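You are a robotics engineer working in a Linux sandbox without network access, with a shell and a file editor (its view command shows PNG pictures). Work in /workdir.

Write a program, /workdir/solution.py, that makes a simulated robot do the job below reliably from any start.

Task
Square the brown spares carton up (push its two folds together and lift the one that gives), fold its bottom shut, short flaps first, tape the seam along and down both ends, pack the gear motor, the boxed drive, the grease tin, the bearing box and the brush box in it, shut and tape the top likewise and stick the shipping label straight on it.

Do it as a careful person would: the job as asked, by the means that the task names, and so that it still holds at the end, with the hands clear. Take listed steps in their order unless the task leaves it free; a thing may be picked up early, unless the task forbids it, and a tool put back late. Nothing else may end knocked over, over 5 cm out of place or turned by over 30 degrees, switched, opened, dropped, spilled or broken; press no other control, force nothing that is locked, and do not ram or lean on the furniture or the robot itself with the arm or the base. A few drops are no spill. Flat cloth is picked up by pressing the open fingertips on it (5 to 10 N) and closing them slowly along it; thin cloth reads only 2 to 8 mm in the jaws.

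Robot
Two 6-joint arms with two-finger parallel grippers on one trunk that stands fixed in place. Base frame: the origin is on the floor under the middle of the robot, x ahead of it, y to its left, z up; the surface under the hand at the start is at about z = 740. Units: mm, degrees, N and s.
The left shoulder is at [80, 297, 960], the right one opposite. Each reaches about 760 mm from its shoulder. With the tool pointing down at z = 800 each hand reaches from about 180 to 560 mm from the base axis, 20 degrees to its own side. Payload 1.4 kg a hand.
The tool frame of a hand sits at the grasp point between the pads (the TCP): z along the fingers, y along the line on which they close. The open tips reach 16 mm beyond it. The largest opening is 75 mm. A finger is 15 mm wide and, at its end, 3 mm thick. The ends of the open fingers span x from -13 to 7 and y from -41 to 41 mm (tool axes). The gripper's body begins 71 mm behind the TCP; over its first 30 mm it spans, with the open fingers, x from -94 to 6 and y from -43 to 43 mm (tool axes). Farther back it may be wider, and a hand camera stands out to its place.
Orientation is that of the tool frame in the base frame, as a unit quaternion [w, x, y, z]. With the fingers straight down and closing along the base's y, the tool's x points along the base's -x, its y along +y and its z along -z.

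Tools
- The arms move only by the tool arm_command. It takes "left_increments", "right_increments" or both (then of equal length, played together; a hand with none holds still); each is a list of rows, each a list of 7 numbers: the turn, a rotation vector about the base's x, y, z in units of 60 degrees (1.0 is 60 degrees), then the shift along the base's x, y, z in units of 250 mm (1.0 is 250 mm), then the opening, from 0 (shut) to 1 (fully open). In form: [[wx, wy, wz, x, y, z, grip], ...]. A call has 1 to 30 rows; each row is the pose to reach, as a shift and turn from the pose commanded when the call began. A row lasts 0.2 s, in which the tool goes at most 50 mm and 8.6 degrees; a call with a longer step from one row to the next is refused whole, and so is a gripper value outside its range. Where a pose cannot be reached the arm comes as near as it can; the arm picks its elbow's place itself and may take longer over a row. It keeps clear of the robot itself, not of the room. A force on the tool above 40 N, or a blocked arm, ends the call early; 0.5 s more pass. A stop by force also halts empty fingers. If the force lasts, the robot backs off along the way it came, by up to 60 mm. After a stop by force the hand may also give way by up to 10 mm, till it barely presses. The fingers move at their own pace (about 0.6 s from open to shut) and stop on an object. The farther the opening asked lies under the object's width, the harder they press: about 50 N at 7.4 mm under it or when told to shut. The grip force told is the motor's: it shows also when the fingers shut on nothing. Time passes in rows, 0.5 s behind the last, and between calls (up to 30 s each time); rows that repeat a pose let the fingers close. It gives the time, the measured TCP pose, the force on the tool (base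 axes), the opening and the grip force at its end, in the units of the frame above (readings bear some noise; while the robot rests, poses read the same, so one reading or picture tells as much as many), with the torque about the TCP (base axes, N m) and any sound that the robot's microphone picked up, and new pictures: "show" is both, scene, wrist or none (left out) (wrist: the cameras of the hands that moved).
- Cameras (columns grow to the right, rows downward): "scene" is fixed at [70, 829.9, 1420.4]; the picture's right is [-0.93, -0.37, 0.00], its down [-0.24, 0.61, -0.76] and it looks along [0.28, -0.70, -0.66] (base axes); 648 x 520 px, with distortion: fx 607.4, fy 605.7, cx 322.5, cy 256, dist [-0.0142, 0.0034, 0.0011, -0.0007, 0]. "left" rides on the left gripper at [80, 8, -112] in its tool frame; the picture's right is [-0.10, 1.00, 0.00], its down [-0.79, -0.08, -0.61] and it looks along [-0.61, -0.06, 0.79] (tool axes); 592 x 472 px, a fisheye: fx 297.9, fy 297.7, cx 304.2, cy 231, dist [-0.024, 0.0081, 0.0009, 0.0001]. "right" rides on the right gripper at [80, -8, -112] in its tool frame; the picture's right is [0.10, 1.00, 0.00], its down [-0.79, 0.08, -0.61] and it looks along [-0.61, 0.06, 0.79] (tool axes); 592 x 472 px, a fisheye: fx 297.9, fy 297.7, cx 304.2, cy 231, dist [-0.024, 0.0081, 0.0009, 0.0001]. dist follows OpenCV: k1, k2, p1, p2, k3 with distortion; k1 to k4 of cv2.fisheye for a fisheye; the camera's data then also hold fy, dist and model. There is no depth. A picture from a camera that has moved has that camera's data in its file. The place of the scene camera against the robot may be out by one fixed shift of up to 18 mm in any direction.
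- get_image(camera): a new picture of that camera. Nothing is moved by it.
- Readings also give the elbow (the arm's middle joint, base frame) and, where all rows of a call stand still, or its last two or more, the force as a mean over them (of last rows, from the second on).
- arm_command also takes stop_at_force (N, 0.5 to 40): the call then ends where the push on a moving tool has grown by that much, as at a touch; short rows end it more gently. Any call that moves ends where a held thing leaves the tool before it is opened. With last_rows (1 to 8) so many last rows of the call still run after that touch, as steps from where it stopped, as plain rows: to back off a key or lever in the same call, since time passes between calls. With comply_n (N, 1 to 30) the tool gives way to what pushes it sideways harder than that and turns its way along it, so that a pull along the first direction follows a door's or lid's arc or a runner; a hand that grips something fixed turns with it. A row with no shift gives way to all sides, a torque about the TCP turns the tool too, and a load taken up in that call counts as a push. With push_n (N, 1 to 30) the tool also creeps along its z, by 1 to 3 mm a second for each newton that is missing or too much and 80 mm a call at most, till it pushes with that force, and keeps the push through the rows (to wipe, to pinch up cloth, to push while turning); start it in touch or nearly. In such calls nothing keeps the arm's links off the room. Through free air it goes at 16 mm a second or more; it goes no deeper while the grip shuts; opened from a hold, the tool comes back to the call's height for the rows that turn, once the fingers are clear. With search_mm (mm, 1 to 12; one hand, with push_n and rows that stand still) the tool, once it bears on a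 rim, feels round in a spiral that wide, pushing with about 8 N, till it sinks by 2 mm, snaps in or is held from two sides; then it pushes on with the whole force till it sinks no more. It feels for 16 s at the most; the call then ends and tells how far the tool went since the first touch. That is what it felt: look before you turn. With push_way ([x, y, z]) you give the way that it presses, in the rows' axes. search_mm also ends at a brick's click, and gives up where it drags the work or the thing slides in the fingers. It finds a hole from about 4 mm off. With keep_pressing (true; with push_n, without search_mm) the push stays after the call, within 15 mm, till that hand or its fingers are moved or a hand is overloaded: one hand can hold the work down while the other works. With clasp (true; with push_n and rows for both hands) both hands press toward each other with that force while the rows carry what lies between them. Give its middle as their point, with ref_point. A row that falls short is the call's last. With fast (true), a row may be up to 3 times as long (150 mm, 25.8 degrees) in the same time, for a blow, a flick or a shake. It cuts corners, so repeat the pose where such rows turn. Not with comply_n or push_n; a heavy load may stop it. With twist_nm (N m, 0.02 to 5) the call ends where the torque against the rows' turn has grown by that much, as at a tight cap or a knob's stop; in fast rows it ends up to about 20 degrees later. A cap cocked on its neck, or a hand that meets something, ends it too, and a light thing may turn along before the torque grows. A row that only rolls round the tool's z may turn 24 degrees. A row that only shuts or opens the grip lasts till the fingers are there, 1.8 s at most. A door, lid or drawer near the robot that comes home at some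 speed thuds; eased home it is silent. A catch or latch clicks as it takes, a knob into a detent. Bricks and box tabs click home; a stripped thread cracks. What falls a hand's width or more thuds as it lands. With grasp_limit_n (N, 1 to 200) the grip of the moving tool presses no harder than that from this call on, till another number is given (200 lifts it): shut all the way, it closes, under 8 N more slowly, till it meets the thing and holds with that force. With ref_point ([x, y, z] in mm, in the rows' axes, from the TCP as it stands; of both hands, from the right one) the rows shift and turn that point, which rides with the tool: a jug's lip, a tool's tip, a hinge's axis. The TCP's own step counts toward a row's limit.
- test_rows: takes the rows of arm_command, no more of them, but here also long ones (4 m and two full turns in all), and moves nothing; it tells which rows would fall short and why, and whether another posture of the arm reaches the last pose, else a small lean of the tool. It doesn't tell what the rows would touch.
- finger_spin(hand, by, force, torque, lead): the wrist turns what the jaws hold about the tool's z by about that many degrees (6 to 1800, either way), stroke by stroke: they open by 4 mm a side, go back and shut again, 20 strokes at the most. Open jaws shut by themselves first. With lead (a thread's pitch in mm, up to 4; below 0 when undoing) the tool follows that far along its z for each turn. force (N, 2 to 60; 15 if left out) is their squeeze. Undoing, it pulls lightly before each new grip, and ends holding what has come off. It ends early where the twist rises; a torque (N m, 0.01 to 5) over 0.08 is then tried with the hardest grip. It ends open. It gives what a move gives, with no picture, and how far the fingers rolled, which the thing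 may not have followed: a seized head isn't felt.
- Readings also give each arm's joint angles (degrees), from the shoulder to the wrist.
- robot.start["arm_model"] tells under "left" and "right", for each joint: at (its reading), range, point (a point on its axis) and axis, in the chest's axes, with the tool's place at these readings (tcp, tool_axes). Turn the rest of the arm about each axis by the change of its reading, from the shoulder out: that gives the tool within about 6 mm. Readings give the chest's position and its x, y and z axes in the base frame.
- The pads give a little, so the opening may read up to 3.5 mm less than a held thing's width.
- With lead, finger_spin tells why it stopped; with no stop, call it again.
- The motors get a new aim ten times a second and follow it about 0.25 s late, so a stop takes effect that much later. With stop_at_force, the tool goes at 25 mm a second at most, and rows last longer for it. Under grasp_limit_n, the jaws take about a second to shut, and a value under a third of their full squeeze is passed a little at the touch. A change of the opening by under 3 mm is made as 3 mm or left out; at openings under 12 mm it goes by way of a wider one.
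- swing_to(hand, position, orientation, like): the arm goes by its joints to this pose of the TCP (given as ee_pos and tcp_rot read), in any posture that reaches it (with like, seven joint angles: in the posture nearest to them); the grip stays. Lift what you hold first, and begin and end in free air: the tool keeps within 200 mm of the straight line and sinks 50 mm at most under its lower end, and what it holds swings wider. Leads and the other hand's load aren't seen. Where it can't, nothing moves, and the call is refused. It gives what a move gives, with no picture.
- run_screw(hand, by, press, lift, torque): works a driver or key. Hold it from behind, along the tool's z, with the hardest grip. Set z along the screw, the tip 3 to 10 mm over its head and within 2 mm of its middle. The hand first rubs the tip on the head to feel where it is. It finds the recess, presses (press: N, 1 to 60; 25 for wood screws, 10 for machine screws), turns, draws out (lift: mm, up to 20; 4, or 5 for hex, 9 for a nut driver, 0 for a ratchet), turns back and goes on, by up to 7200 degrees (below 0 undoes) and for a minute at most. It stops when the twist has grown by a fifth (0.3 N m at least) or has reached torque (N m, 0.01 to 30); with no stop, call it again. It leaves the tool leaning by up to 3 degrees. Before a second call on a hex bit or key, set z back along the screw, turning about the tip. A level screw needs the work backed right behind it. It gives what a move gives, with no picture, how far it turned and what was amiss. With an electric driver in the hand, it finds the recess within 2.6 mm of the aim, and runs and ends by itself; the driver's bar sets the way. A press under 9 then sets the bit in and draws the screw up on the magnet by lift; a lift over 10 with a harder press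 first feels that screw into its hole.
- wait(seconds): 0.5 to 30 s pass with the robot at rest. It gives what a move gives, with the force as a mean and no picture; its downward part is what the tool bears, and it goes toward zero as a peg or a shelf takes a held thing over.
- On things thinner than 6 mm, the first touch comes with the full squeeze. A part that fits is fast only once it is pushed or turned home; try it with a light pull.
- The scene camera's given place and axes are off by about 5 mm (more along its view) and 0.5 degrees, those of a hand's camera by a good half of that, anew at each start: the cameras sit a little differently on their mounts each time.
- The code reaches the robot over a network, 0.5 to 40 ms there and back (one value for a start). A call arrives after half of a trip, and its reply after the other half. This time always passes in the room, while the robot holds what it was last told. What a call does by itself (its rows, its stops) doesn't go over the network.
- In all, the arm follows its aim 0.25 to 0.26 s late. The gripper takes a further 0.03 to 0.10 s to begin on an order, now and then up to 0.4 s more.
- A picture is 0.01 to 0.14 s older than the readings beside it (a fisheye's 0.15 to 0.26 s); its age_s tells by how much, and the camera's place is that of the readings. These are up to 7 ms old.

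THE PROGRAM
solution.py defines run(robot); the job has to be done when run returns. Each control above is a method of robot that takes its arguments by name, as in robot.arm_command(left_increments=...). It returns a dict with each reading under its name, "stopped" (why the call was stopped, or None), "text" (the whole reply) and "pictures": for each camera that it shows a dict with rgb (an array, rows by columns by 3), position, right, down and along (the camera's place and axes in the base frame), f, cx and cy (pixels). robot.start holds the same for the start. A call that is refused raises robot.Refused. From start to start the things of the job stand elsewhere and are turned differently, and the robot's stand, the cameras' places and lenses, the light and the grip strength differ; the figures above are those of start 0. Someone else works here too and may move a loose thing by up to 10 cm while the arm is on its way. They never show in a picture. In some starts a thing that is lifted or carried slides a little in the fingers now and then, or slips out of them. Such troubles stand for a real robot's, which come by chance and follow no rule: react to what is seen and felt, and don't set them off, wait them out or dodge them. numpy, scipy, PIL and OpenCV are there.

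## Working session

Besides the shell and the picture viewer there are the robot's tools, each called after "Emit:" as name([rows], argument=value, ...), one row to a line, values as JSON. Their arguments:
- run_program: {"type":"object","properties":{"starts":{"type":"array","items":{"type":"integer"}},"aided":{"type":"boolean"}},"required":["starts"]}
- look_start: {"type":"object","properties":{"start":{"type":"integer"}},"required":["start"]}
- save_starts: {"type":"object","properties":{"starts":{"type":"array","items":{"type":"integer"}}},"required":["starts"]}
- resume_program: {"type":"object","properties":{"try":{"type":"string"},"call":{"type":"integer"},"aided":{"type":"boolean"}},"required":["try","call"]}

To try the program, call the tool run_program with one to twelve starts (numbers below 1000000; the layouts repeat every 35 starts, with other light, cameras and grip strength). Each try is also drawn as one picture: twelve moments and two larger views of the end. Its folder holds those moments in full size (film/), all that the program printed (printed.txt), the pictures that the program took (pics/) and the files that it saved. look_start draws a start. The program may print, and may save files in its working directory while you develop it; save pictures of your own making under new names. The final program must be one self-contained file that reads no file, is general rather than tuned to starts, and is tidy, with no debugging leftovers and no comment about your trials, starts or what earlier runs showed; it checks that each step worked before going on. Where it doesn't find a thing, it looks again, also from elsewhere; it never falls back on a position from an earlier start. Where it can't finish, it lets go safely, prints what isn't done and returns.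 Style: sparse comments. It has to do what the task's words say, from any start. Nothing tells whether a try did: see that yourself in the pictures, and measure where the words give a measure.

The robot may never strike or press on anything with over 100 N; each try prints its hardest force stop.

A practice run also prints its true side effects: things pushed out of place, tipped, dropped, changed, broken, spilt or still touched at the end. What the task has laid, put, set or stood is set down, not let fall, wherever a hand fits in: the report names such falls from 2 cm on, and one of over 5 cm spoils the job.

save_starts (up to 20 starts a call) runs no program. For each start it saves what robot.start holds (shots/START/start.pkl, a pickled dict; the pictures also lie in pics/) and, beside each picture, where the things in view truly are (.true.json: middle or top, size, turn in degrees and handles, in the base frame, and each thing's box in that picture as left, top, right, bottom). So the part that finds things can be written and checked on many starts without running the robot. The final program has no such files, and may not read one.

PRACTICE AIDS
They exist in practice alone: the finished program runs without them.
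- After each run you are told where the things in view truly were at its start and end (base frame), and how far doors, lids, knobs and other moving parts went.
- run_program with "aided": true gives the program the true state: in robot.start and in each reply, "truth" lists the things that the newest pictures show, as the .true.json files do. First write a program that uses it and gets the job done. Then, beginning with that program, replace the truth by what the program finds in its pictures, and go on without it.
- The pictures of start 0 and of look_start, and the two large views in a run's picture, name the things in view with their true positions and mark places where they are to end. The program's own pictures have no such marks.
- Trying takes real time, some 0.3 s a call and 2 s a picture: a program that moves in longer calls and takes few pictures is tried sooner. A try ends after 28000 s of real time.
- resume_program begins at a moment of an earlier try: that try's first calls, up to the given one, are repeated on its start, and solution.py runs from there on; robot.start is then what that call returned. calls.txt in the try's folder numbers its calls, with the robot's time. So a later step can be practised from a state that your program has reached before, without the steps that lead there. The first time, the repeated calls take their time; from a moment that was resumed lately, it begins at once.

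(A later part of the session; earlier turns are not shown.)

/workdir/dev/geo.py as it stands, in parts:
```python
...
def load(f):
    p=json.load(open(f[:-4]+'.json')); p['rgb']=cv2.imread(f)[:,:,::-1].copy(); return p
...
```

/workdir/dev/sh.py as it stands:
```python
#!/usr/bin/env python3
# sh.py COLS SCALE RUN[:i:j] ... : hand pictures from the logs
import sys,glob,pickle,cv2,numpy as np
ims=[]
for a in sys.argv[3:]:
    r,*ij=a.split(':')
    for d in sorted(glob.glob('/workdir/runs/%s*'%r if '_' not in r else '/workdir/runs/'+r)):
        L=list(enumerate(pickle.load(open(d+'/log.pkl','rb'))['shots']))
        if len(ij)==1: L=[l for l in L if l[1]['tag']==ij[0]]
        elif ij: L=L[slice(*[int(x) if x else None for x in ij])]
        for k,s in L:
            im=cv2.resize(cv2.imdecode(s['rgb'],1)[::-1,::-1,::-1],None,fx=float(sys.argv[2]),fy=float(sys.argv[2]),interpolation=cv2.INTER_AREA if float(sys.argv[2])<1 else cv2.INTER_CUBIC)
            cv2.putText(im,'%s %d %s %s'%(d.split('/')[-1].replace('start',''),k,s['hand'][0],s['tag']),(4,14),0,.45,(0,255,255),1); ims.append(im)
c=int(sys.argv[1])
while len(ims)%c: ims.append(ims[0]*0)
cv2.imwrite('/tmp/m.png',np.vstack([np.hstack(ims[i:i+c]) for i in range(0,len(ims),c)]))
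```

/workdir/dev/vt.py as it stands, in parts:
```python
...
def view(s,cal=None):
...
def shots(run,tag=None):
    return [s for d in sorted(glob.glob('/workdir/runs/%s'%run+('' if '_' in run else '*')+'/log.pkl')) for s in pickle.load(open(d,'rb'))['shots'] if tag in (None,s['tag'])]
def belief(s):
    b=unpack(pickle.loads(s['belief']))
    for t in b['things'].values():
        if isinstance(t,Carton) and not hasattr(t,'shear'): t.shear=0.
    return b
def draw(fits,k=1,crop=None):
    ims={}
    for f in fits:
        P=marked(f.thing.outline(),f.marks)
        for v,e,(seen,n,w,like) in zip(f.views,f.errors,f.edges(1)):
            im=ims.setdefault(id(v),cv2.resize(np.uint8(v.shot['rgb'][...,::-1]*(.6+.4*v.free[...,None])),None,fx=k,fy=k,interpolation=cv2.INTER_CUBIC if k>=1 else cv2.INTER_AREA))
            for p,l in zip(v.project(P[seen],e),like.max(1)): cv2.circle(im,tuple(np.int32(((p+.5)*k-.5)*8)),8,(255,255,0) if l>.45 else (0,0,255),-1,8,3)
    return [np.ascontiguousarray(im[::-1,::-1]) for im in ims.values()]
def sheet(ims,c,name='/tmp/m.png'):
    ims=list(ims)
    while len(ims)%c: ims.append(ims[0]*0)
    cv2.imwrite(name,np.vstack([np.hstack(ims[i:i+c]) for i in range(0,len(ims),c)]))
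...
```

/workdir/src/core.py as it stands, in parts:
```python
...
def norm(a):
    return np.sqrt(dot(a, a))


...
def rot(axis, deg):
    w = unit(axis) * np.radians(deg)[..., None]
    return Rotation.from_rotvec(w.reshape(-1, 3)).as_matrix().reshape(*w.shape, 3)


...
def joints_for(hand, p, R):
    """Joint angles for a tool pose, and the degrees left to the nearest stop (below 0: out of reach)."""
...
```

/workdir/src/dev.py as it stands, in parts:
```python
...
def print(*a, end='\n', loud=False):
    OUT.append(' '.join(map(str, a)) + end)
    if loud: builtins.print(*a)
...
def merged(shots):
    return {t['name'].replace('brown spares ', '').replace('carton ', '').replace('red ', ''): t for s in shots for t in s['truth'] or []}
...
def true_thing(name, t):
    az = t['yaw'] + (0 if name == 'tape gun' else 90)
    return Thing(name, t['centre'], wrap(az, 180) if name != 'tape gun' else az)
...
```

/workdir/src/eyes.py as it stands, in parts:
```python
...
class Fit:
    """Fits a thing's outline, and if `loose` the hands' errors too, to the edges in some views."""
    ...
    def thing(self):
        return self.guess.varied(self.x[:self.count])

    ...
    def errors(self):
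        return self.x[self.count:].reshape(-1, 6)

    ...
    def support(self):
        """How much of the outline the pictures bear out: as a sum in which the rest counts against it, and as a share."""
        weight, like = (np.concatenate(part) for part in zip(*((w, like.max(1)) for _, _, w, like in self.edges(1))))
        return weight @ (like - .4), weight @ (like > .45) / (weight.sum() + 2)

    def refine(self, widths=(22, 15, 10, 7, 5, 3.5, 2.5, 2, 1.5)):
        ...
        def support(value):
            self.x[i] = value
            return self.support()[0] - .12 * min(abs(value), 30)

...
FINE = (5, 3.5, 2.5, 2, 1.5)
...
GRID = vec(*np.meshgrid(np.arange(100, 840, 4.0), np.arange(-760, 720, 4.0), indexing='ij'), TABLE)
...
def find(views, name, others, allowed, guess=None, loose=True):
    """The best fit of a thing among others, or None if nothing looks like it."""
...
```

```bash
cd /workdir/src; cat world.py eyes.py
```

```text
# The things of the job. Sizes are given along their own direction, across it, and upward.

GOODS = ('gear motor', 'boxed drive', 'grease tin', 'bearing box', 'brush box')
SIZES = {'gear motor': (102, 40, 40), 'boxed drive': (85, 50, 32), 'grease tin': (50, 50, 40), 'bearing box': (42, 42, 28),
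         'brush box': (56, 36, 22), 'label feeder': (118, 120, 75), 'flat carton': (261, 392, 13), 'tube': (261, 237, 167),
         'lying carton': (185, 167, 237)}
GUN_PARTS = (((-92, -17, 29), (61, 14, 15)), ((30, 9, 29), (60, 54, 29)), ((117, -33, 29), (37, 30, 29)))
LABEL, LABEL_ASIDE = vec(114, 76, 0), 33.0
HALF = vec(118.5, 83.5, 0)
FLAP = 80.0
STANDING, UPRIGHT, FLOOR = 921.5, 841.0, 747.0
# Where each of the goods is to lie, from the carton's middle: away from the robot, and to its left.
SLOTS = dict(zip(GOODS, ((42, -58), (38, 58), (-36, -74), (-36, 72), (-34, 0))))
LEANS = np.arange(-25, 66, 5.0)
SQUEEZE = dict(zip(GOODS, (30, 16, 22, 14, 12)))


def drum(centre, radius, height):
    return [(centre, (radius * .983, radius * .263, height / 2), rot(Z, turn)) for turn in range(0, 180, 30)]


OUTLINES = {'gear motor': [((-15.5, 0, 19.5), (23.5, 19, 19), EYE), ((23, 0, 20), (15, 19.5, 19.5), EYE), ((-12, 0, 39), (12, 14, .3), EYE)],
            'grease tin': drum((0, 0, 20), 25, 40),
            'tape gun': [((-93, -17, 29), (60, 11, 13), EYE)] + drum((37, 8, 29), 53, 48),
            'label feeder': [((-26, 0, 75), (57, 38, .2), EYE)],
            'flat carton': [((0, 0, 7), (132, 196.5, .4), rot(-X, 1))]}


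class Thing:
    def __init__(self, name, centre, az, base=TABLE):
        self.name, self.centre, self.az = name, vec(centre[0], centre[1], base), az

    def at(self, u, v=0, z=0):
        return self.centre + apply(rot(Z, self.az), vec(u, v, z))

    def boxes(self):
        if self.name == 'tape gun':
            return [(self.at(*c), rot(Z, self.az), vec(*half)) for c, half in GUN_PARTS]
        label = [(self.at(-26, 0, 75), rot(Z, self.az), LABEL / 2 + Z)] if self.name == 'label feeder' else []
        size = vec(*SIZES[self.name])
        return [(self.at(0, 0, size[2] / 2), rot(Z, self.az), size / 2)] + label

    def outline(self):
        """The boxes that make up what a camera sees of the thing."""
        if self.name not in OUTLINES:
            return self.boxes()
        return [(self.at(*c), rot(Z, self.az) @ axes, vec(*half)) for c, half, axes in OUTLINES[self.name]]

    def varied(self, x):
        thing = copy(self)
        thing.centre, thing.az = self.centre + vec(*x[:2], 0), self.az + x[2]
        return thing


class Carton(Thing):
    """The carton on end. Its direction is that of the seam; even flaps are the short ones, and 90 degrees is shut."""
    taped = labelled = False

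    def __init__(self, centre, az, hinge, flaps=(0, 0, 0, 0)):
        super().__init__('carton', centre, az)
        self.hinge, self.flaps, self.shear = hinge, np.array(flaps, float), 0.0

    def out(self, k):
        return heading(self.az + 90 * k)

    def facing(self, way):
        return max(range(4), key=lambda k: self.out(k) @ way)

    def lid(self, u=0, v=0, up=0):
        """A place on the shut flaps."""
        return self.at(u, v, self.hinge - TABLE + 3.5 + up)

    def crease(self, k):
        return self.centre + (HALF[k % 2] - 1.8) * self.out(k) + (self.hinge - TABLE - 3.8 * (1 - k % 2)) * Z

    def boxes(self, thick=1.8):
        """Walls and flaps; what they are made thicker by is added outside."""
        boxes = []
        for k in range(4):
            R, top, width = rot(Z, self.az + 90 * k + self.shear * (1 - k % 2)), self.crease(k), HALF[1 - k % 2]
            top = self.centre + rot(Z, self.shear * (k % 2)) @ (top - self.centre)
            F = R @ rot(-Y, self.flaps[k])
            boxes += [(top - (top[2] - TABLE) / 2 * Z + (thick - 1.8) * R[:, 0], R, vec(thick, width, (top[2] - TABLE) / 2)),
                      (top + F @ vec(thick - 1.8, 0, FLAP / 2), F, vec(thick, width - 5, FLAP / 2))]
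        return boxes

    def varied(self, x):
        carton = super().varied(x)
        carton.shear, carton.flaps = self.shear + x[3], self.flaps + x[4:]
        return carton

    def outline(self):
        bottom = [(self.at(0, 0, 4), rot(Z, self.az), vec(117, 82, 3))] if self.hinge == UPRIGHT else []
        return self.boxes() + bottom


class Lying(Thing):
    """The carton on its side with an open end toward the robot: the tube on a long wall, or the taped one on a short wall."""
    shear = 0.0

    def outline(self):
        length, _, height = SIZES[self.name]
        erect = Carton((0, 0), *((90, STANDING) if self.name == 'tube' else (0, UPRIGHT)))
        erect.shear = self.shear
        A = rot(Z, self.az) @ rot(-Y, 90)
        return [(self.at(length / 2, 0, height / 2 * cos(self.shear)) + A @ (c - TABLE * Z), A @ R, half) for c, R, half in erect.outline()]

    def varied(self, x):
        thing = super().varied(x)
        thing.shear = self.shear + x[3]
        return thing


# Squaring, in the flat carton's axes. A hand chooses its lean and its place along the fold: these are the least, the most and the best.
FOLD_CHOICE = (-5, -30), (40, 20), (8, -5)


def stopping(angle, lean, start):
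    """The shut left fingertips and their axes. At this slant their upper edge meets the fold between its two layers."""
    return start, rot(-X, 35.0 + 0 * angle) @ aimed(0, lean)


def lifting(angle, lean, start):
    """The middle between the open right fingertips, and their axes. One pad is on the rising fold, the other tip over the top wall."""
    aside, depth = np.interp(angle, (74, 90, 112, 136), (0, 6, 13, 24)), np.interp(angle, (30, 88), (0, 5))
    R = rot(X, 16.0 + 0 * angle) @ aimed(0, lean)
    return start + vec(0, 162 * (cos(2) - cos(angle)) - aside, 162 * (sin(angle) - sin(2)) - depth) + 35 * R[..., 1], R


def fold_poses(hand, x):
    if hand == 'left':
        return tipped(*stopping(vec(2, 90, 90), x[:, :1], vec(x[:, 1:], vec(206, 204, 170), 3)))[:2]
    return tipped(*lifting(vec(2, 45, 90), x[:, :1], vec(x[:, 1:], vec(-212, -198, -198), 3)))[:2]


# The tape gun: where it is held, its roller and its centre of mass, and its shape as balls.
HANDLE, ROLLER, GUN_MASS = vec(-55, -17, 20), vec(141, -50, 29), vec(20, -10, 29)
GUN_WEIGHT, ROLLER_RADIUS = 3.8, 13.0
GUN_BALLS = np.array([(x, -17, 29, 17) for x in range(-138, -30, 26)] + [(37 + 26 * cos(a), 8 + 26 * sin(a), 29, 29) for a in range(0, 360, 45)]
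                     + [(x, y, z, 14) for x, y in ((95, -18), (95, -45), (118, -22), (141, -50), (141, -14)) for z in (14, 44)], float)
WORKING_GRIP = aimed(180, 0)


# Seeing. A thing is found by its colours, and then its outline is fitted to the edges in the pictures.

def ramp(x, zero, one):
    return np.clip((x - zero) / (one - zero), 0, 1)


def look_up(image, pixels):
    if not pixels.size:
        return np.zeros(pixels.shape[:2] + image.shape[2:])
    return cv2.remap(np.float32(image), np.float32(pixels), None, cv2.INTER_LINEAR)


def stacked(boxes):
    return [np.array(part) for part in zip(*boxes)]


def edge_marks(boxes, step):
    """Points along the boxes' edges, as their box, the axis along the edge, and their place in half sizes."""
    marks = [(i, axis, *np.roll((t, a, b), axis)) for i, (_, _, half) in enumerate(boxes) for axis in range(3)
             for n in [int(2 * half[axis] / step + .5)] for t in (2 * np.arange(n) + 1) / max(n, 1) - 1 for a in (-1, 1) for b in (-1, 1)]
    marks = np.array(marks)
    return marks[:, 0].astype(int), marks[:, 1].astype(int), marks[:, 2:]


def marked(boxes, marks):
    middle, axes, half = (part[marks[0]] for part in stacked(boxes))
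    return middle + apply(axes, half * marks[2])


def cast(origin, rays, boxes):
    """How far each ray goes to the first box, and the normal of the face that it meets."""
    middle, axes, half = stacked(boxes)
    start = np.einsum('bi,bij->jb', origin - middle, axes)[:, None]
    slope = 1 / (rays @ axes.transpose(2, 1, 0) + 1e-12)
    centre, reach = -start * slope, half.T[:, None] * np.abs(slope)
    enter = (centre - reach).max(0)
    enter[(enter < 0) | (enter > (centre + reach).min(0))] = 1e6
    ray, box = np.arange(len(rays)), enter.argmin(1)
    return enter[ray, box], axes[box, :, (centre - reach)[:, ray, box].argmax(0)]


class View:
    """A hand camera's picture. `error` is the turn about the TCP and the shift by which the hand is off its readings."""

    def __init__(self, shot):
        self.shot, self.error = shot, np.zeros(6)
        logs = np.log(cv2.GaussianBlur(np.float32(shot['rgb']), (0, 0), .7) + 6)
        rows, columns = logs.shape[:2]
        grey = np.median(logs[-50:-7, columns // 2 - 40:columns // 2 + 50], (0, 1))  # the gripper's body
        r, g, b = np.moveaxis(logs - grey + grey.mean(), -1, 0)
        light, warm, green = (r + g + b) / 3, r - b, g - (r + b) / 2
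        self.tones = np.dstack([light, .7 * warm, green])
        self.free = self.uncovered([box for hand, pose in shot['poses'].items() for box in arm_boxes(hand, *pose)]) * (light > 2.4)
        plain = ramp(np.hypot(warm, 2 * green), .45, .25)
        table = vec(*np.meshgrid(np.arange(340, 620, 8), np.arange(-400, 500, 8)), TABLE)
        lights, usable = self.sample(light, table), self.sample(plain * self.free, table) > .9
        mat = np.median(lights[usable]) if usable.sum() > 30 else np.median(light[plain * self.free > .9])
        even = np.float32((np.abs(light - mat) < .3) * plain * self.free)
        mat = mat + cv2.blur(even * (light - mat), (90, 90)) / (cv2.blur(even, (90, 90)) + .02)
        bright = (light - mat) / np.clip(5.56 - mat, .3, .8)
        yellow, red = ramp(green - .2 * warm, .1, .2) * ramp(warm, .8, 1.1), ramp(-green, .1, .3) * ramp(warm, .3, .7)
        tin, blue = ramp(green + .5 * warm, .5, .7) * ramp(warm, .2, 0), ramp(-warm, .4, .8) * ramp(green + .3 * warm, .15, 0)
        cloth = ramp(green - .3 * warm, .08, .2) * ramp(warm, .15, 0) * (1 - blue)
        card = ramp(warm - 1.2 * np.abs(green - .13 * warm), .15, .5) * (1 - yellow) * (1 - red)
        ground = np.maximum(ramp(np.hypot(warm, 2 * green), .7, .3) * ramp(light - mat, -.6, -.3) * ramp(bright, .45, .15),
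                            cloth * (1 - tin) * ramp(bright, .45, .15))
        self.colours = dict(card=card, yellow=yellow, red=red, tin=tin, blue=blue,
                            white=plain * ramp(bright, .35, .7), dark=ramp(np.abs(warm) + np.abs(green), .5, .3) * ramp(mat - light, .35, .7),
                            gun=np.maximum(red, card * ramp(warm, .5, 1.1)), tape=card * ramp(warm, 1.15, 1.45), cloth=cloth, any=1 - ground)

    def uncovered(self, boxes):
        """The part of the picture that none of the boxes covers."""
        free, (eye, axes) = np.ones(self.tones.shape[:2], np.uint8), self.camera()
        for box in boxes:
            points = marked([box], edge_marks([box], max(box[2]) / 2.5))
            ahead = points[unit(points - eye) @ axes[:, 2] > .15]
            if len(ahead) > 2 and gaps(eye, 0, [box]) > 5:
                cv2.fillConvexPoly(free, cv2.convexHull(np.int32(self.project(ahead))), 0)
        return np.float32(cv2.erode(free, np.ones((5, 5), np.uint8)))

    def camera(self, error=None):
        error = self.error if error is None else error
        R = rot(error[:3], norm(error[:3]))
        return self.shot['pivot'] + R @ (self.shot['position'] - self.shot['pivot']) + error[3:], R @ self.shot['axes']

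    def project(self, points, error=None):
        (place, axes), shot = self.camera(error), self.shot
        x, y, z = np.moveaxis((points - place) @ axes, -1, 0)
        r = np.hypot(x, y) + 1e-9
        angle = np.minimum(np.arctan2(r, z), 1.7)
        scale = angle * np.polyval([*shot['dist'][3::-1], 1], angle ** 2) / r
        return vec(shot['cx'] + shot['f'] * scale * x, shot['cy'] + shot['fy'] * scale * y)

    def sample(self, image, points):
        """The picture at a grid of points."""
        return look_up(image, self.project(points))


class Fit:
    """Fits a thing's outline, and if `loose` the hands' errors too, to the edges in some views."""

    def __init__(self, views, thing, spread, loose=True, others=()):
        self.views, self.guess, self.others = views, thing, list(others)
        self.trust = np.linalg.inv(block_diag(np.diag(np.square(spread)), views[0].shot['calibration'].expected(views) * (1 if loose else 1e-8)))
        self.prior = np.concatenate([np.zeros(len(spread))] + [view.error for view in views])
        self.x, self.count = self.prior.copy(), len(spread)
        self.marks = edge_marks(thing.outline(), 9 if thing.name in SPREADS else 4)
        colour = 'card' if thing.name in SPREADS else {'tape gun': 'gun', 'label feeder': 'white'}.get(thing.name, 'any')
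        self.images = [np.float32(np.dstack([view.colours[colour], view.tones])) for view in views]

    @property
    def thing(self):
        return self.guess.varied(self.x[:self.count])

    @property
    def errors(self):
        return self.x[self.count:].reshape(-1, 6)

    def settled(self):
        """The views, with the errors that this fit has found in them."""
        for view, error in zip(self.views, self.errors):
            view.error = error
        return self.views

    def edges(self, reach):
        """For each view: the marks in sight, their normals in the picture, their weights, and how like an edge it looks along the normals."""
        boxes = self.thing.outline()
        points, along = marked(boxes, self.marks), stacked(boxes)[1][self.marks[0], :, self.marks[1]]
        for view, error, image in zip(self.views, self.errors, self.images):
            eye = view.camera(error)[0]
            rays, far = unit(points - eye), norm(points - eye)
            seen = np.flatnonzero(cast(eye, rays, boxes + self.others)[0] > far - 1)
            across = unit(np.cross(rays[seen], along[seen]))
            (a, faces_a), (b, faces_b) = (cast(eye, unit(rays[seen] + s * .004 * across), boxes) for s in (1, -1))
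            side = 1.0 * (a < 1e6) - (b < 1e6)
            pixels = view.project(points[seen], error)
            tangent = unit(view.project(points[seen] + along[seen], error) - pixels)
            normal = tangent[:, ::-1] * (1, -1)
            normal *= np.sign(dot(normal, view.project(points[seen] + across, error) - pixels))[:, None]
            keep = (side != 0) | (a < 1e6) & ((np.abs(dot(faces_a, faces_b)) < .8) | (np.abs(a - b) > .04 * far[seen]) | (self.guess.name == 'gear motor'))
            lines = pixels[:, None] + np.arange(-reach - 2, reach + 3)[:, None] * normal[:, None]
            free = look_up(view.free, lines)
            keep &= free[:, reach:reach + 5].all(1)
            line = look_up(image, lines)
            step = (.4 * (line[:, 4:] - line[:, :-4]) + .6 * (line[:, 3:-1] - line[:, 1:-3])) * (free[:, 4:] * free[:, :-4])[..., None]
            contrast = norm(step[..., 1:])
            contrast = contrast / (contrast + .1)
            like = np.where(side[:, None] == 0, contrast, .7 * np.maximum(side[:, None] * step[..., 0], 0) + .3 * contrast)
            like = np.maximum(like, .8 * contrast * (self.guess.name in GREYISH))
            weight = np.where(side == 0, .4, 1) * norm(np.cross(rays[seen], along[seen]))
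            yield seen[keep], normal[keep], weight[keep], like[keep]

    def support(self):
        """How much of the outline the pictures bear out: as a sum in which the rest counts against it, and as a share."""
        weight, like = (np.concatenate(part) for part in zip(*((w, like.max(1)) for _, _, w, like in self.edges(1))))
        return weight @ (like - .4), weight @ (like > .45) / (weight.sum() + 2)

    def refine(self, widths=(22, 15, 10, 7, 5, 3.5, 2.5, 2, 1.5)):
        for width in widths:
            reach, steps = int(2 * width + 1), .2 * np.eye(len(self.x))
            moved = [marked(self.guess.varied((self.x + step)[:self.count]).outline(), self.marks) for step in (0 * self.x, *steps[:self.count])]
            slopes, offsets, weights = [], [], []
            for k, (seen, normal, weight, like) in enumerate(self.edges(reach)):
                view, error, rows = self.views[k], self.errors[k], np.arange(len(seen))
                peak = (like[:, 1:-1] >= like[:, :-2]) & (like[:, 1:-1] > like[:, 2:])
                vote = peak * like[:, 1:-1] ** 2 * np.exp(-.5 * (np.arange(1 - reach, reach) / width) ** 2)
                best = vote.argmax(1)
                before, at, after = (like[rows, best + i] for i in range(3))
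                offsets.append(best + 1 - reach + np.clip((after - before) / (4 * at - 2 * before - 2 * after + 1e-6), -.5, .5))
                weights.append(weight * vote[rows, best])
                pixels, slope = view.project(moved[0][seen], error), np.zeros((len(seen), len(self.x)))
                for i in range(self.count):
                    slope[:, i] = dot(view.project(moved[i + 1][seen], error) - pixels, normal) / .2
                for i in range(6):
                    slope[:, self.count + 6 * k + i] = dot(view.project(moved[0][seen], error + .2 * np.eye(6)[i]) - pixels, normal) / .2
                slopes.append(slope)
            J, r, w = (np.concatenate(part) for part in (slopes, offsets, weights))
            scale, change = max(1, width / 3), 0 * self.x
            for _ in range(5):
                Jw = J.T * w / (1 + ((r - J @ change) / scale / 1.5) ** 2) / scale ** 2 / 4
                self.certainty = Jw @ J + self.trust
                change = np.linalg.solve(self.certainty, Jw @ r - self.trust @ (self.x - self.prior))
            self.x = self.x + change
        return self

    def scan(self, i, values):
        """Tries values for one of the thing's numbers and keeps the best."""
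        def support(value):
            self.x[i] = value
            return self.support()[0] - .12 * min(abs(value), 30)

        self.x[i] = self.prior[i] = max(values, key=support)


# How far a guess of the carton may be out: in x, y and turn, then in shear and in its flaps.
SPREADS = {'flat carton': (25, 25, 10), 'tube': (25, 25, 10, 8), 'lying carton': (25, 25, 10, 1), 'carton': (25, 25, 10, 3, 12, 12, 12, 12)}
FINE = (5, 3.5, 2.5, 2, 1.5)
GREYISH = {'gear motor': 'white', 'grease tin': 'any'}  # things that are much like the mat, and what shows their place
GRID = vec(*np.meshgrid(np.arange(100, 840, 4.0), np.arange(-760, 720, 4.0), indexing='ij'), TABLE)
# For each thing: its colour, the height at which that shows best, and the turn after which it looks the same.
LOOKS = {'flat carton': ('card', 10, 180), 'tape gun': ('red', 45, 360), 'label feeder': ('white', 75, 180), 'boxed drive': ('white', 30, 180),
         'bearing box': ('blue', 20, 90), 'brush box': ('yellow', 18, 180), 'grease tin': ('tin', 26, 1), 'gear motor': ('dark', 39, 360)}


def from_above(views, colour, height=0, others=()):
    """How much of a colour the views show on a level plane over the GRID, leaving out what other things account for."""
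    points, masks = GRID + height * Z, [view.free * view.uncovered(others) for view in views]
    steep = [unit(view.camera()[0] - points)[..., 2] ** 3 for view in views]
    shown = sum(w * view.sample(view.colours[colour] * mask, points) for view, mask, w in zip(views, masks, steep))
    return shown / (sum(w * view.sample(mask, points) for view, mask, w in zip(views, masks, steep)) + .05)


def footprint_fills(views, name, others, turns):
    """For each turn of a thing and each place on the GRID: how well its colour fills its footprint and no more."""
    colour, height, _ = LOOKS[name]
    own, shape = (np.float32(from_above(views, c, height, others)) for c in (colour, GREYISH.get(name, colour)))
    offsets = np.arange(-70, 71) * 4.0
    points = vec(*np.meshgrid(offsets, offsets, indexing='ij'), TABLE + height)
    for az in turns:
        parts = [(c, R, half + 50 * Z) for c, R, half in Thing(name, (0, 0), az).outline()]
        gap, whole = gaps(points, 0, parts[-1:] if name == 'gear motor' else parts), gaps(points, 0, parts) < 0
        inside, ring, whole = (np.float32(part / part.sum()) for part in (gap < 0, (gap > 6) & (gap < 30), whole))
        yield np.minimum(cv2.filter2D(shape, -1, inside - ring), 4 * cv2.filter2D(own, -1, whole))


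def find(views, name, others, allowed, guess=None, loose=True):
    """The best fit of a thing among others, or None if nothing looks like it."""
    period = LOOKS[name][2]
    turns = np.arange(0, period, 12) - 90.0
    fills = np.array(list(footprint_fills(views, name, others, turns))) * allowed
    starts, left = [guess] if guess else [], fills.copy()
    for _ in range(12 if name == 'gear motor' else 5):
        k, i, j = np.unravel_index(left.argmax(), left.shape)
        starts.append(Thing(name, GRID[i, j], turns[k]))
        left[np.abs(wrap(turns - turns[k], period)) < 30, max(i - 3, 0):i + 4, max(j - 3, 0):j + 4] = 0

    def fill(thing):
        return fills[np.abs(wrap(turns - thing.az, period)) < 15][:, norm(GRID - thing.centre) < 18].max(initial=0)

    widths = (30, 22, 15, 10, 7) if name in SPREADS else (15, 10, 7) if loose else (7,)
    fits = [Fit(views, thing, (30, 30, 15), loose, others).refine(widths + FINE) for thing in starts]
    share, filled, fit = max(((fit.support()[1], fill(fit.thing), fit) for fit in fits), key=lambda found: found[0] + found[1])
    NOTE('find', name, share, filled)
    return fit if share > .35 and filled > .2 or guess and share > .75 else None


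def table_corner(views):
    """The table's near right corner, from where its green cloth begins."""
    cloth = cv2.blur(from_above(views, 'cloth'), (3, 3))
    front, right = (np.argmax(line[4:] - line[:-4] - .002 * np.arange(len(line) - 4)) + 2 for line in (
        cloth[:80].mean(1) / cloth[:80].mean(1).max(), cloth[60:130, :90].mean(0)))
    return GRID[front, right]


def on_table(points, corner):
    """How far points lie inside the working part of the table."""
    x, y, _ = np.moveaxis(points - corner, -1, 0)
    return np.minimum(np.minimum(x, 500 - x), y)


def find_all(flat):
    """The table's corner, and whichever things can be found in the views to which the flat carton was fitted."""
    views = flat.settled()
    corner, things = table_corner(views), {'carton': flat.thing}
    for name in list(LOOKS)[1:]:
        fit = find(views, name, [box for thing in things.values() for box in thing.boxes()], on_table(GRID, corner) > -20, loose=False)
        if fit:
            things[name] = fit.thing
    return corner, things


def displaced(views, guess):
    """The guess, shifted and turned to where it covers the most card."""
    boxes = guess.outline()
    points = marked(boxes, edge_marks(boxes, 60)) - guess.centre
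    tries = vec(*np.meshgrid(*[np.arange(-130, 131, 13)] * 2, np.arange(-32, 33, 8))).reshape(-1, 3)
    points = guess.centre + (tries * (1, 1, 0))[:, None] + points @ np.swapaxes(rot(Z, tries[:, 2]), 1, 2)
    cover = sum(view.sample(cv2.blur(view.colours['card'] * view.free + .5 * (1 - view.free), (15, 15)), points).mean(1) for view in views)
    return guess.varied(np.concatenate([tries[cover.argmax()], 0 * np.array(SPREADS[guess.name][3:])]))


def fit_carton(views, guess, others):
    """The best of several fits of the carton, begun round the guess or, failing that, farther off. None if none holds."""
    def fitted(start, first):
        fit = Fit(views, start, SPREADS[guess.name], others=others).refine(first + (7, 5))
        for i in range(4, fit.count):
            fit.scan(i, np.arange(-70, 106, 5) - guess.flaps[i - 4])
        return fit.refine((7,) + FINE)

    fits = [fitted(guess, first) for first in ((15, 10), (36, 28, 22, 15, 10))]
    if max(fit.support()[1] for fit in fits) < .8:
        fits += [fitted(displaced(views, guess), first) for first in ((15, 10), (36, 28, 22, 15, 10))]
    fit = max(fits, key=lambda fit: fit.support()[0])
    NOTE('fit', guess.name, fit.support()[1])
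    return fit if fit.support()[1] > .6 else None


def tape_end(view, guess, A):
    """How far to the side of and above a guessed place the gun's roller is seen, by the tape that runs round it."""
    aside, up = np.meshgrid(np.arange(-64, 65.0), np.arange(-50, 51.0))
    image = view.sample(view.colours['tape'] * view.free, guess + vec(0, aside, up) @ A.T)
    inside = (np.abs(aside) < 24) & (np.abs(up + 2) < 11)
    ring = (np.abs(aside) < 34) & (np.abs(up + 7) < 16) & ~inside
    fill = cv2.filter2D(image, -1, np.float32(inside / inside.sum() - ring / ring.sum())) * (np.abs(aside) < 32) * (np.abs(up) < 26)
    NOTE('roller', fill.max())
    return vec(0, aside.flat[fill.argmax()], up.flat[fill.argmax()]) if fill.max() > .4 else None


def is_taped(views, carton):
    """Whether the seam is of a warmer colour than the flaps beside it, over all its length."""
    points = carton.lid(np.linspace(-100, 100, 9)[:, None], vec(-8, 0, 8, -60, -45, 45, 60))
    tones = [view.sample(view.tones[..., 1], points) for view in views]
    warmer = np.max([np.median(tone[:, :3], 1) - np.median(tone[:, 3:], 1) for tone in tones], 0)
    return carton.flaps[1::2].mean() > 68 and warmer.min() > .15


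def is_labelled(views, carton):
    points = carton.lid(*np.meshgrid(np.arange(-116, 117, 4), np.arange(-82, 83, 4)))
    return max(view.sample(view.colours['white'], points).sum() for view in views) * 16 > .35 * LABEL[0] * LABEL[1]
```

```bash
cd /workdir; grep -n "AGAIN\|gun\|tape(\|^\[\|>>" runs/106_start17/log.txt | cut -c1-250 | tail -32; python3 - <<'E'
import pickle
L=pickle.load(open('/workdir/runs/106_start17/log.pkl','rb'))['shots']
for k,s in list(enumerate(L))[-26:]:
    g=[t for t in s['truth'] or [] if 'gun' in t['name']]
    print(k,s['hand'],s['tag'],round(s['time']),{a:v for a,v in g[0].items() if a not in('name','box')} if g and k%4==0 else '')
E
```

```text
70:[9] lay the carton down t=333
75:[10] set the carton upright t=352
79:[11] turn the carton t=375
82:[12] spread the short flaps t=396
87:[13] pack the gear motor t=414
95:[14] pack the boxed drive t=446
103:[15] pack the grease tin t=478
111:[16] pack the bearing box t=507
119:[17] pack the brush box t=539
127:[18] fold the short top flaps t=570
131:[19] turn the carton t=601
134:[20] make the gun ready t=622
135:[21] start a long top flap t=622
142:[22] fold the long top flaps t=654
146:[23] tape the top t=680
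147:  spot moved [-2. -8.] -1 tape(7,1,1)
148:  ~ gripped gun in hand: centre [-7.4  3.9  1.3] handle [-8.7  6.8  1.4] 21.7 55.3
150:   >> 701 stopped in row 7 (right hand): the held thing left the tool; the commanded pose is now the measured one
151:AGAIN t=701 tape the top stopped in row 7 (right hand): the held thing left the tool; the commanded pose is now the measured one ['tape:1447', 'travel:937', 'travel:425']
153:  spot moved [-14. -17.] 35 tape(7,-1,1)
155:  spot moved [6. 7.] 1 tape(13,6,2)
156:AGAIN t=731 tape the top the gun is not between the fingers ['tape:1422', 'turn_gun:1407', 'take_gun:1358']
157:   >> 734 left hand out of reach, approached as far as the arm can: row 6 (row 6: the arm can't take that pose from this posture; short by 7.0 mm and 2.0 degrees)
159:  spot moved [ -5. -12.] -1 tape(9,-4,2)
161:  spot moved [ 5. 12.] -1 tape(14,8,1)
162:AGAIN t=758 tape the top the gun is not between the fingers ['tape:1422', 'turn_gun:1407', 'take_gun:1358']
164:  spot moved [ -3. -11.] 4 tape(7,-2,3)
166:  spot moved [6. 3.] -1 tape(14,1,2)
167:AGAIN t=786 tape the top the gun is not between the fingers ['tape:1422', 'turn_gun:1407', 'take_gun:1358']
169:  spot moved [-10.  -5.] -5 tape(8,-3,2)
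171:  spot moved [2. 6.] -1 tape(11,4,1)
172:AGAIN t=811 tape the top the gun is not between the fingers ['tape:1422', 'turn_gun:1407', 'take_gun:1358']
67 left look/see_carton 601 
68 right look/see_carton 601 
69 left look/see_carton 622 
70 right look/see_carton 622 
71 left look/see_carton 654 
72 right look/see_carton 654 
73 left look/see_carton 680 
74 right look/see_carton 680 
75 right confirm/take_gun 684 
76 right confirm/take_gun 689 {'centre': [402.0, -567.0, 769.0], 'size': [307.0, 125.0, 58.0], 'yaw': 39.0, 'tilt': 0, 'foot_top_z': [740.0, 798.0], 'handles': [[340.0, -640.0, 769.0]]}
77 left look/see_carton 712 
78 right look/see_carton 712 
79 right look/<genexpr> 717 
80 right confirm/take_gun 726 {'centre': [504.0, -546.0, 769.0], 'size': [307.0, 125.0, 58.0], 'yaw': 75.0, 'tilt': 0, 'foot_top_z': [740.0, 798.0], 'handles': [[497.0, -640.0, 769.0]]}
81 left look/see_carton 744 
82 right look/see_carton 744 
83 right look/<genexpr> 748 
84 right confirm/take_gun 753 {'centre': [503.0, -549.0, 769.0], 'size': [307.0, 125.0, 58.0], 'yaw': 74.0, 'tilt': 0, 'foot_top_z': [740.0, 798.0], 'handles': [[493.0, -644.0, 769.0]]}
85 left look/see_carton 772 
86 right look/see_carton 772 
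87 right look/<genexpr> 776 
88 right confirm/take_gun 780 {'centre': [506.0, -550.0, 769.0], 'size': [307.0, 125.0, 58.0], 'yaw': 77.0, 'tilt': 0, 'foot_top_z': [740.0, 798.0], 'handles': [[501.0, -645.0, 769.0]]}
89 left look/see_carton 797 
90 right look/see_carton 797 
91 right look/<genexpr> 801 
92 right confirm/take_gun 806 {'centre': [501.0, -552.0, 769.0], 'size': [307.0, 125.0, 58.0], 'yaw': 72.0, 'tilt': 0, 'foot_top_z': [740.0, 798.0], 'handles': [[488.0, -646.0, 769.0]]}
```

```bash
cd /workdir; sed -n 146,162p runs/106_start17/log.txt | cut -c1-200;  python3 dev/sh.py 2 .8 106_start17:79:81 106_start17:83:85; grep -n "" runs/106_start17/calls.txt | awk '$0 ~ /72[0-9]\.|73[0-2]\./' | cut -c1-260 | head; ls runs/106_start17/film
```

```text
[23] tape the top t=680
  spot moved [-2. -8.] -1 tape(7,1,1)
  ~ gripped gun in hand: centre [-7.4  3.9  1.3] handle [-8.7  6.8  1.4] 21.7 55.3
  ~ held c[414. -24. 792.] az-39 tip180 lean0 w[89.8] bb=90 bt=90 ft=90 lt=90 rb=89 rt=90 l[ 68. -58.  58.] r[ -7.   0. -18.]
   >> 701 stopped in row 7 (right hand): the held thing left the tool; the commanded pose is now the measured one
AGAIN t=701 tape the top stopped in row 7 (right hand): the held thing left the tool; the commanded pose is now the measured one ['tape:1447', 'travel:937', 'travel:425']
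    fit carton 0.97;  seen moved [-1. -3.] 0 cart(-1,16,2) sh1 [87. 51. 89. 51.] | c[418. -28. 792.] az-38 tip180 lean0 w[89.8] bb=90 bt=50 ft=51 lt=87 rb=89 rt=87
  spot moved [-14. -17.] 35 tape(7,-1,1)
  park [ 342.2 -433.9   49.7] 65.0
  spot moved [6. 7.] 1 tape(13,6,2)
AGAIN t=731 tape the top the gun is not between the fingers ['tape:1422', 'turn_gun:1407', 'take_gun:1358']
   >> 734 left hand out of reach, approached as far as the arm can: row 6 (row 6: the arm can't take that pose from this posture; short by 7.0 mm and 2.0 degrees)
    fit carton 0.97;  seen moved [ 6. -1.] 0 cart(5,16,2) sh0 [88. 51. 89. 52.] | c[418. -28. 792.] az-38 tip180 lean0 w[89.8] bb=90 bt=50 ft=51 lt=87 rb=89 rt=87
  spot moved [ -5. -12.] -1 tape(9,-4,2)
  park [ 342.2 -433.9   49.7] 65.0
  spot moved [ 5. 12.] -1 tape(14,8,1)
AGAIN t=758 tape the top the gun is not between the fingers ['tape:1422', 'turn_gun:1407', 'take_gun:1358']
403:403 724.5 s arm_command
404:404 725.5 s arm_command
405:405 725.5 s get_image
406:406 728.3 s arm_command
407:407 729.1 s arm_command
408:408 730.8 s arm_command
409:409 732.7 s arm_command
00_0s.png
01_49s.png
02_88s.png
03_140s.png
04_200s.png
05_273s.png
06_346s.png
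07_453s.png
08_562s.png
09_636s.png
10_674s.png
11_811s.png
```

View /tmp/m.png

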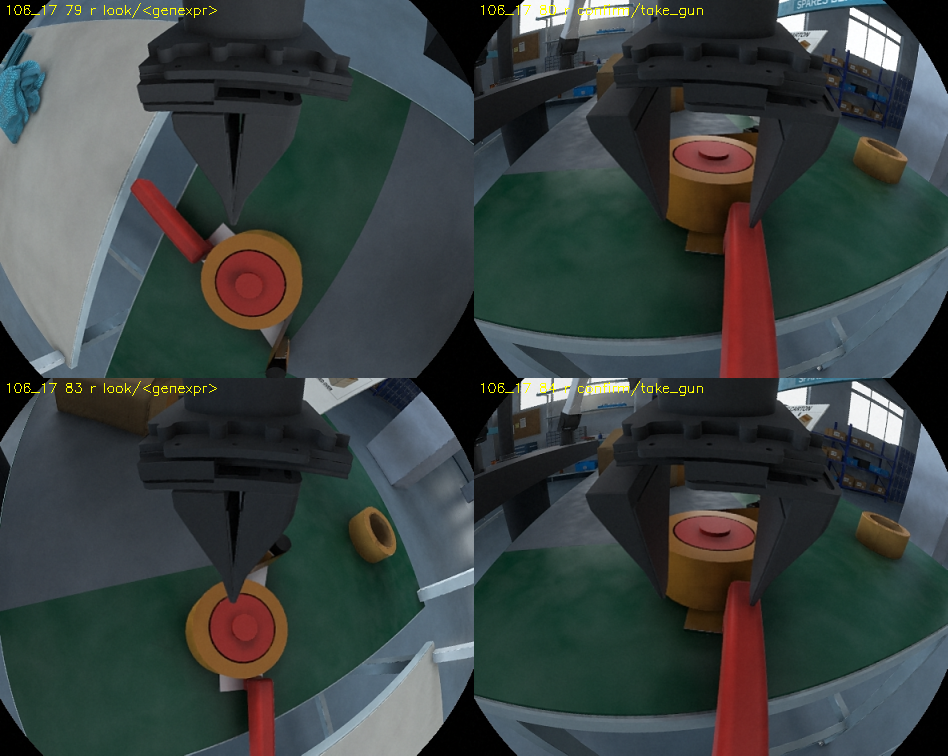

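```bash
cd /workdir; cat dev/vt.py | head -40; sed -n 19,54p src/arms.py; python3 -c "
import cv2
im=cv2.imread('runs/106_start17/film/11_811s.png'); print(im.shape); cv2.imwrite('/tmp/m.png',im)"
```

```text
import os; os.environ['OMP_NUM_THREADS']=os.environ['OPENBLAS_NUM_THREADS']='1'
import glob,pickle,time,sys
for f in ('core','arms','world','eyes','job','dev'): exec(open('/workdir/src/%s.py'%f).read())
cv2.setNumThreads(1)
def view(s,cal=None):
    s=dict(s,rgb=cv2.imdecode(s['rgb'],1))
    if 'calibration' not in s or cal:
        cal=cal or Calibration(); h=s['hand']
        if 'calibration' in s:
            old=Calibration(); old.__dict__.update(s['calibration']); i=HANDS.index(h)
            rd={k:(*old.command(k,*v[:2],0)[:2],v[2]) for k,v in s['poses'].items()}; p,R=s['poses'][h][:2]
            s=dict(s,poses=rd,position=rd[h][0]+rd[h][1]@(R.T@(s['position']-p)-old.offsets[i,6:]))
        s=cal.placed(s,h,s['poses'][h][:2]); s['poses']={k:(*cal.true(k,*v[:2]),v[2]) for k,v in s['poses'].items()}
    else:
        c=Calibration(); c.__dict__.update(s['calibration']); s['calibration']=c
    return View(s)
def shots(run,tag=None):
    return [s for d in sorted(glob.glob('/workdir/runs/%s'%run+('' if '_' in run else '*')+'/log.pkl')) for s in pickle.load(open(d,'rb'))['shots'] if tag in (None,s['tag'])]
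def belief(s):
    b=unpack(pickle.loads(s['belief']))
    for t in b['things'].values():
        if isinstance(t,Carton) and not hasattr(t,'shear'): t.shear=0.
    return b
def draw(fits,k=1,crop=None):
    ims={}
    for f in fits:
        P=marked(f.thing.outline(),f.marks)
        for v,e,(seen,n,w,like) in zip(f.views,f.errors,f.edges(1)):
            im=ims.setdefault(id(v),cv2.resize(np.uint8(v.shot['rgb'][...,::-1]*(.6+.4*v.free[...,None])),None,fx=k,fy=k,interpolation=cv2.INTER_CUBIC if k>=1 else cv2.INTER_AREA))
            for p,l in zip(v.project(P[seen],e),like.max(1)): cv2.circle(im,tuple(np.int32(((p+.5)*k-.5)*8)),8,(255,255,0) if l>.45 else (0,0,255),-1,8,3)
    return [np.ascontiguousarray(im[::-1,::-1]) for im in ims.values()]
def sheet(ims,c,name='/tmp/m.png'):
    ims=list(ims)
    while len(ims)%c: ims.append(ims[0]*0)
    cv2.imwrite(name,np.vstack([np.hstack(ims[i:i+c]) for i in range(0,len(ims),c)]))
print=builtins.print

class Calibration:
    """By how much each arm's six joints and its camera's place are off their readings, as learnt from views of the carton."""
    WOBBLE = vec(.8, .8, .8, 3.5, 3.5, 3.5)  # what is left over in a single posture: turn and shift

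    def __init__(self):
        self.offsets = np.zeros((2, 9))
        self.doubt = np.diag(np.tile((1.5, 1.2, 1.2, 2, 2, 2.2, 2, 2, 2), 2) ** 2)

    def true(self, hand, p, R):
        return chain(hand, joints_for(hand, p, R)[0] + self.offsets[HANDS.index(hand), :6])[:2]

    def command(self, hand, p, R, grip):
        q = joints_for(hand, p, R)[0] - self.offsets[HANDS.index(hand), :6]
        return *chain(hand, np.clip(q, *LIMITS.T))[:2], grip

    def placed(self, shot, hand, read):
        """A picture with its camera's true place, and how an error in the offsets would turn and shift the hand."""
        i = HANDS.index(hand)
        p, R, points, axes = chain(hand, joints_for(hand, *read)[0] + self.offsets[i, :6])
        slopes, turn = np.zeros((6, 2, 9)), R @ read[1].T
        slopes[:, i] = np.block([[axes.T, 0 * R], [np.radians(np.cross(axes, p - points).T), R]])
        return dict(shot, position=p + turn @ (shot['position'] - read[0]) + R @ self.offsets[i, 6:], pivot=p, slopes=slopes.reshape(6, -1),
                    axes=turn @ np.column_stack([shot['right'], shot['down'], shot['along']]), calibration=self)

    def expected(self, views):
        """The covariance of the views' errors."""
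        slopes = np.vstack([view.shot['slopes'] for view in views])
        return slopes @ self.doubt @ slopes.T + np.diag(np.tile(self.WOBBLE, len(views)) ** 2)

    def learn(self, fit):
        before, after = self.expected(fit.views), np.linalg.inv(fit.certainty)[fit.count:, fit.count:]
        gain = self.doubt @ np.vstack([view.shot['slopes'] for view in fit.views]).T @ np.linalg.inv(before)
        self.offsets = self.offsets + (gain @ fit.errors.ravel()).reshape(2, 9)
        self.doubt = self.doubt - gain @ (before - after) @ gain.T + .01 * np.eye(18)

(400, 640, 3)
```

View /tmp/m.png

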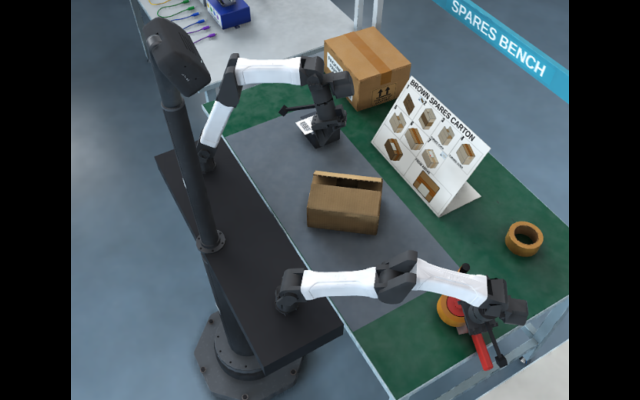

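```bash
cd /workdir; cat > /tmp/a.py <<'E'
exec(open('/workdir/dev/vt.py').read())
S=shots('106_start17'); ims=[]
for k in (80,84,88,92,75):
    s=S[k]; v=view(s); b=belief(s); g=b['things']['tape gun']; t=merged([s]); T=true_thing('tape gun',t['tape gun'])
    f=find([v],'tape gun',[],norm(GRID-g.centre)<130,g)
    p,R=s['poses']['right'][:2]
    print(k,'fit',f.thing.centre[:2]-T.centre[:2],f.thing.az-T.az,'err',f.errors, 'q',joints_for('right',p,R)[0], 'lean',np.degrees(np.arccos(-R[2,2])))
    v2=view(s); f2=Fit([v2],T,(.1,.1,.1)); f2.trust[3:,3:]/=9; f2.refine((22,15,10,7)+FINE); print('   true fixed: err',f2.errors,f2.support())
    A=rot(Z,T.az)
    print('   TCP in gun axes: believed',(p-f.thing.centre)@rot(Z,f.thing.az),'with error',(p+f.errors[0,3:]-f.thing.centre)@rot(Z,f.thing.az),'true',(p+f2.errors[0,3:]-T.centre)@A)
    if k in(80,84): ims+=draw([f],.8)+draw([f2],.8)
sheet(ims,2)
E
python3 /tmp/a.py
```

```text
80 fit [12.8  5.9] 2.2042791390754104 err [[-0.4  0.5 -0.  -0.3 -0.2  1. ]] q [ -35.    74.5   25.4   84.9   71.3 -112.4] lean 19.245356773745876
   true fixed: err [[ -0.8   1.7  -2.4 -12.9  -2.3  -0.3]] (np.float64(25.269567542788995), np.float64(0.658574072137559))
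   TCP in gun axes: believed [-51.    9.6  62.1] with error [-51.2   9.8  63.1] true [-47.8   8.7  61.8]
84 fit [13.8  8.4] 1.3271018986241074 err [[ 0.4  0.  -0.1 -0.6 -0.2  4.3]] q [ -35.2   74.5   25.4   85.    71.4 -113. ] lean 19.246453284034438
   true fixed: err [[-0.3  4.8 -1.6 -9.4 -1.1 -3.2]] (np.float64(31.44241674617559), np.float64(0.6916749459817199))
   TCP in gun axes: believed [-52.3   8.6  61.9] with error [-52.6   9.1  66.2] true [-44.1   5.2  58.7]
88 fit [13.7  1.4] 1.6867386711145258 err [[-0.2  0.4 -0.  -0.1  0.3  0.2]] q [ -35.    73.7   27.1   84.1   71.8 -116.1] lean 18.76984789941294
   true fixed: err [[  0.1   2.8  -1.7 -12.5   0.8  -1.6]] (np.float64(29.117572369504703), np.float64(0.7281435875807635))
   TCP in gun axes: believed [-43.8  13.9  62.3] with error [-43.5  14.1  62.6] true [-41.7  12.   60.7]
92 fit [11.5  4.1] 1.3962040613412654 err [[-0.5  0.6 -0.  -0.3  0.   3. ]] q [ -36.1   73.7   27.    84.4   71.2 -111.6] lean 19.472974842560014
   true fixed: err [[  3.6   2.7  -0.4 -11.5  -7.4   1.2]] (np.float64(35.64447226655634), np.float64(0.8098483721345444))
   TCP in gun axes: believed [-51.6   9.6  62.3] with error [-51.7   9.8  65.2] true [-54.9   7.4  63.5]
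75 fit [7.3 1.3] 1.0653684447037364 err [[-0.3  0.2 -0.   0.3  0.2  0.9]] q [-49.   43.   74.7  62.3  89.8  88.9] lean 0.24273192351346462
   true fixed: err [[-0.4  0.6 -1.1 -7.2 -0.6  1. ]] (np.float64(65.53910463254131), np.float64(0.9198465662866422))
   TCP in gun axes: believed [-43.7 -13.6 112.2] with error [-43.3 -13.6 113.1] true [-42.9 -13.9 113.2]
```

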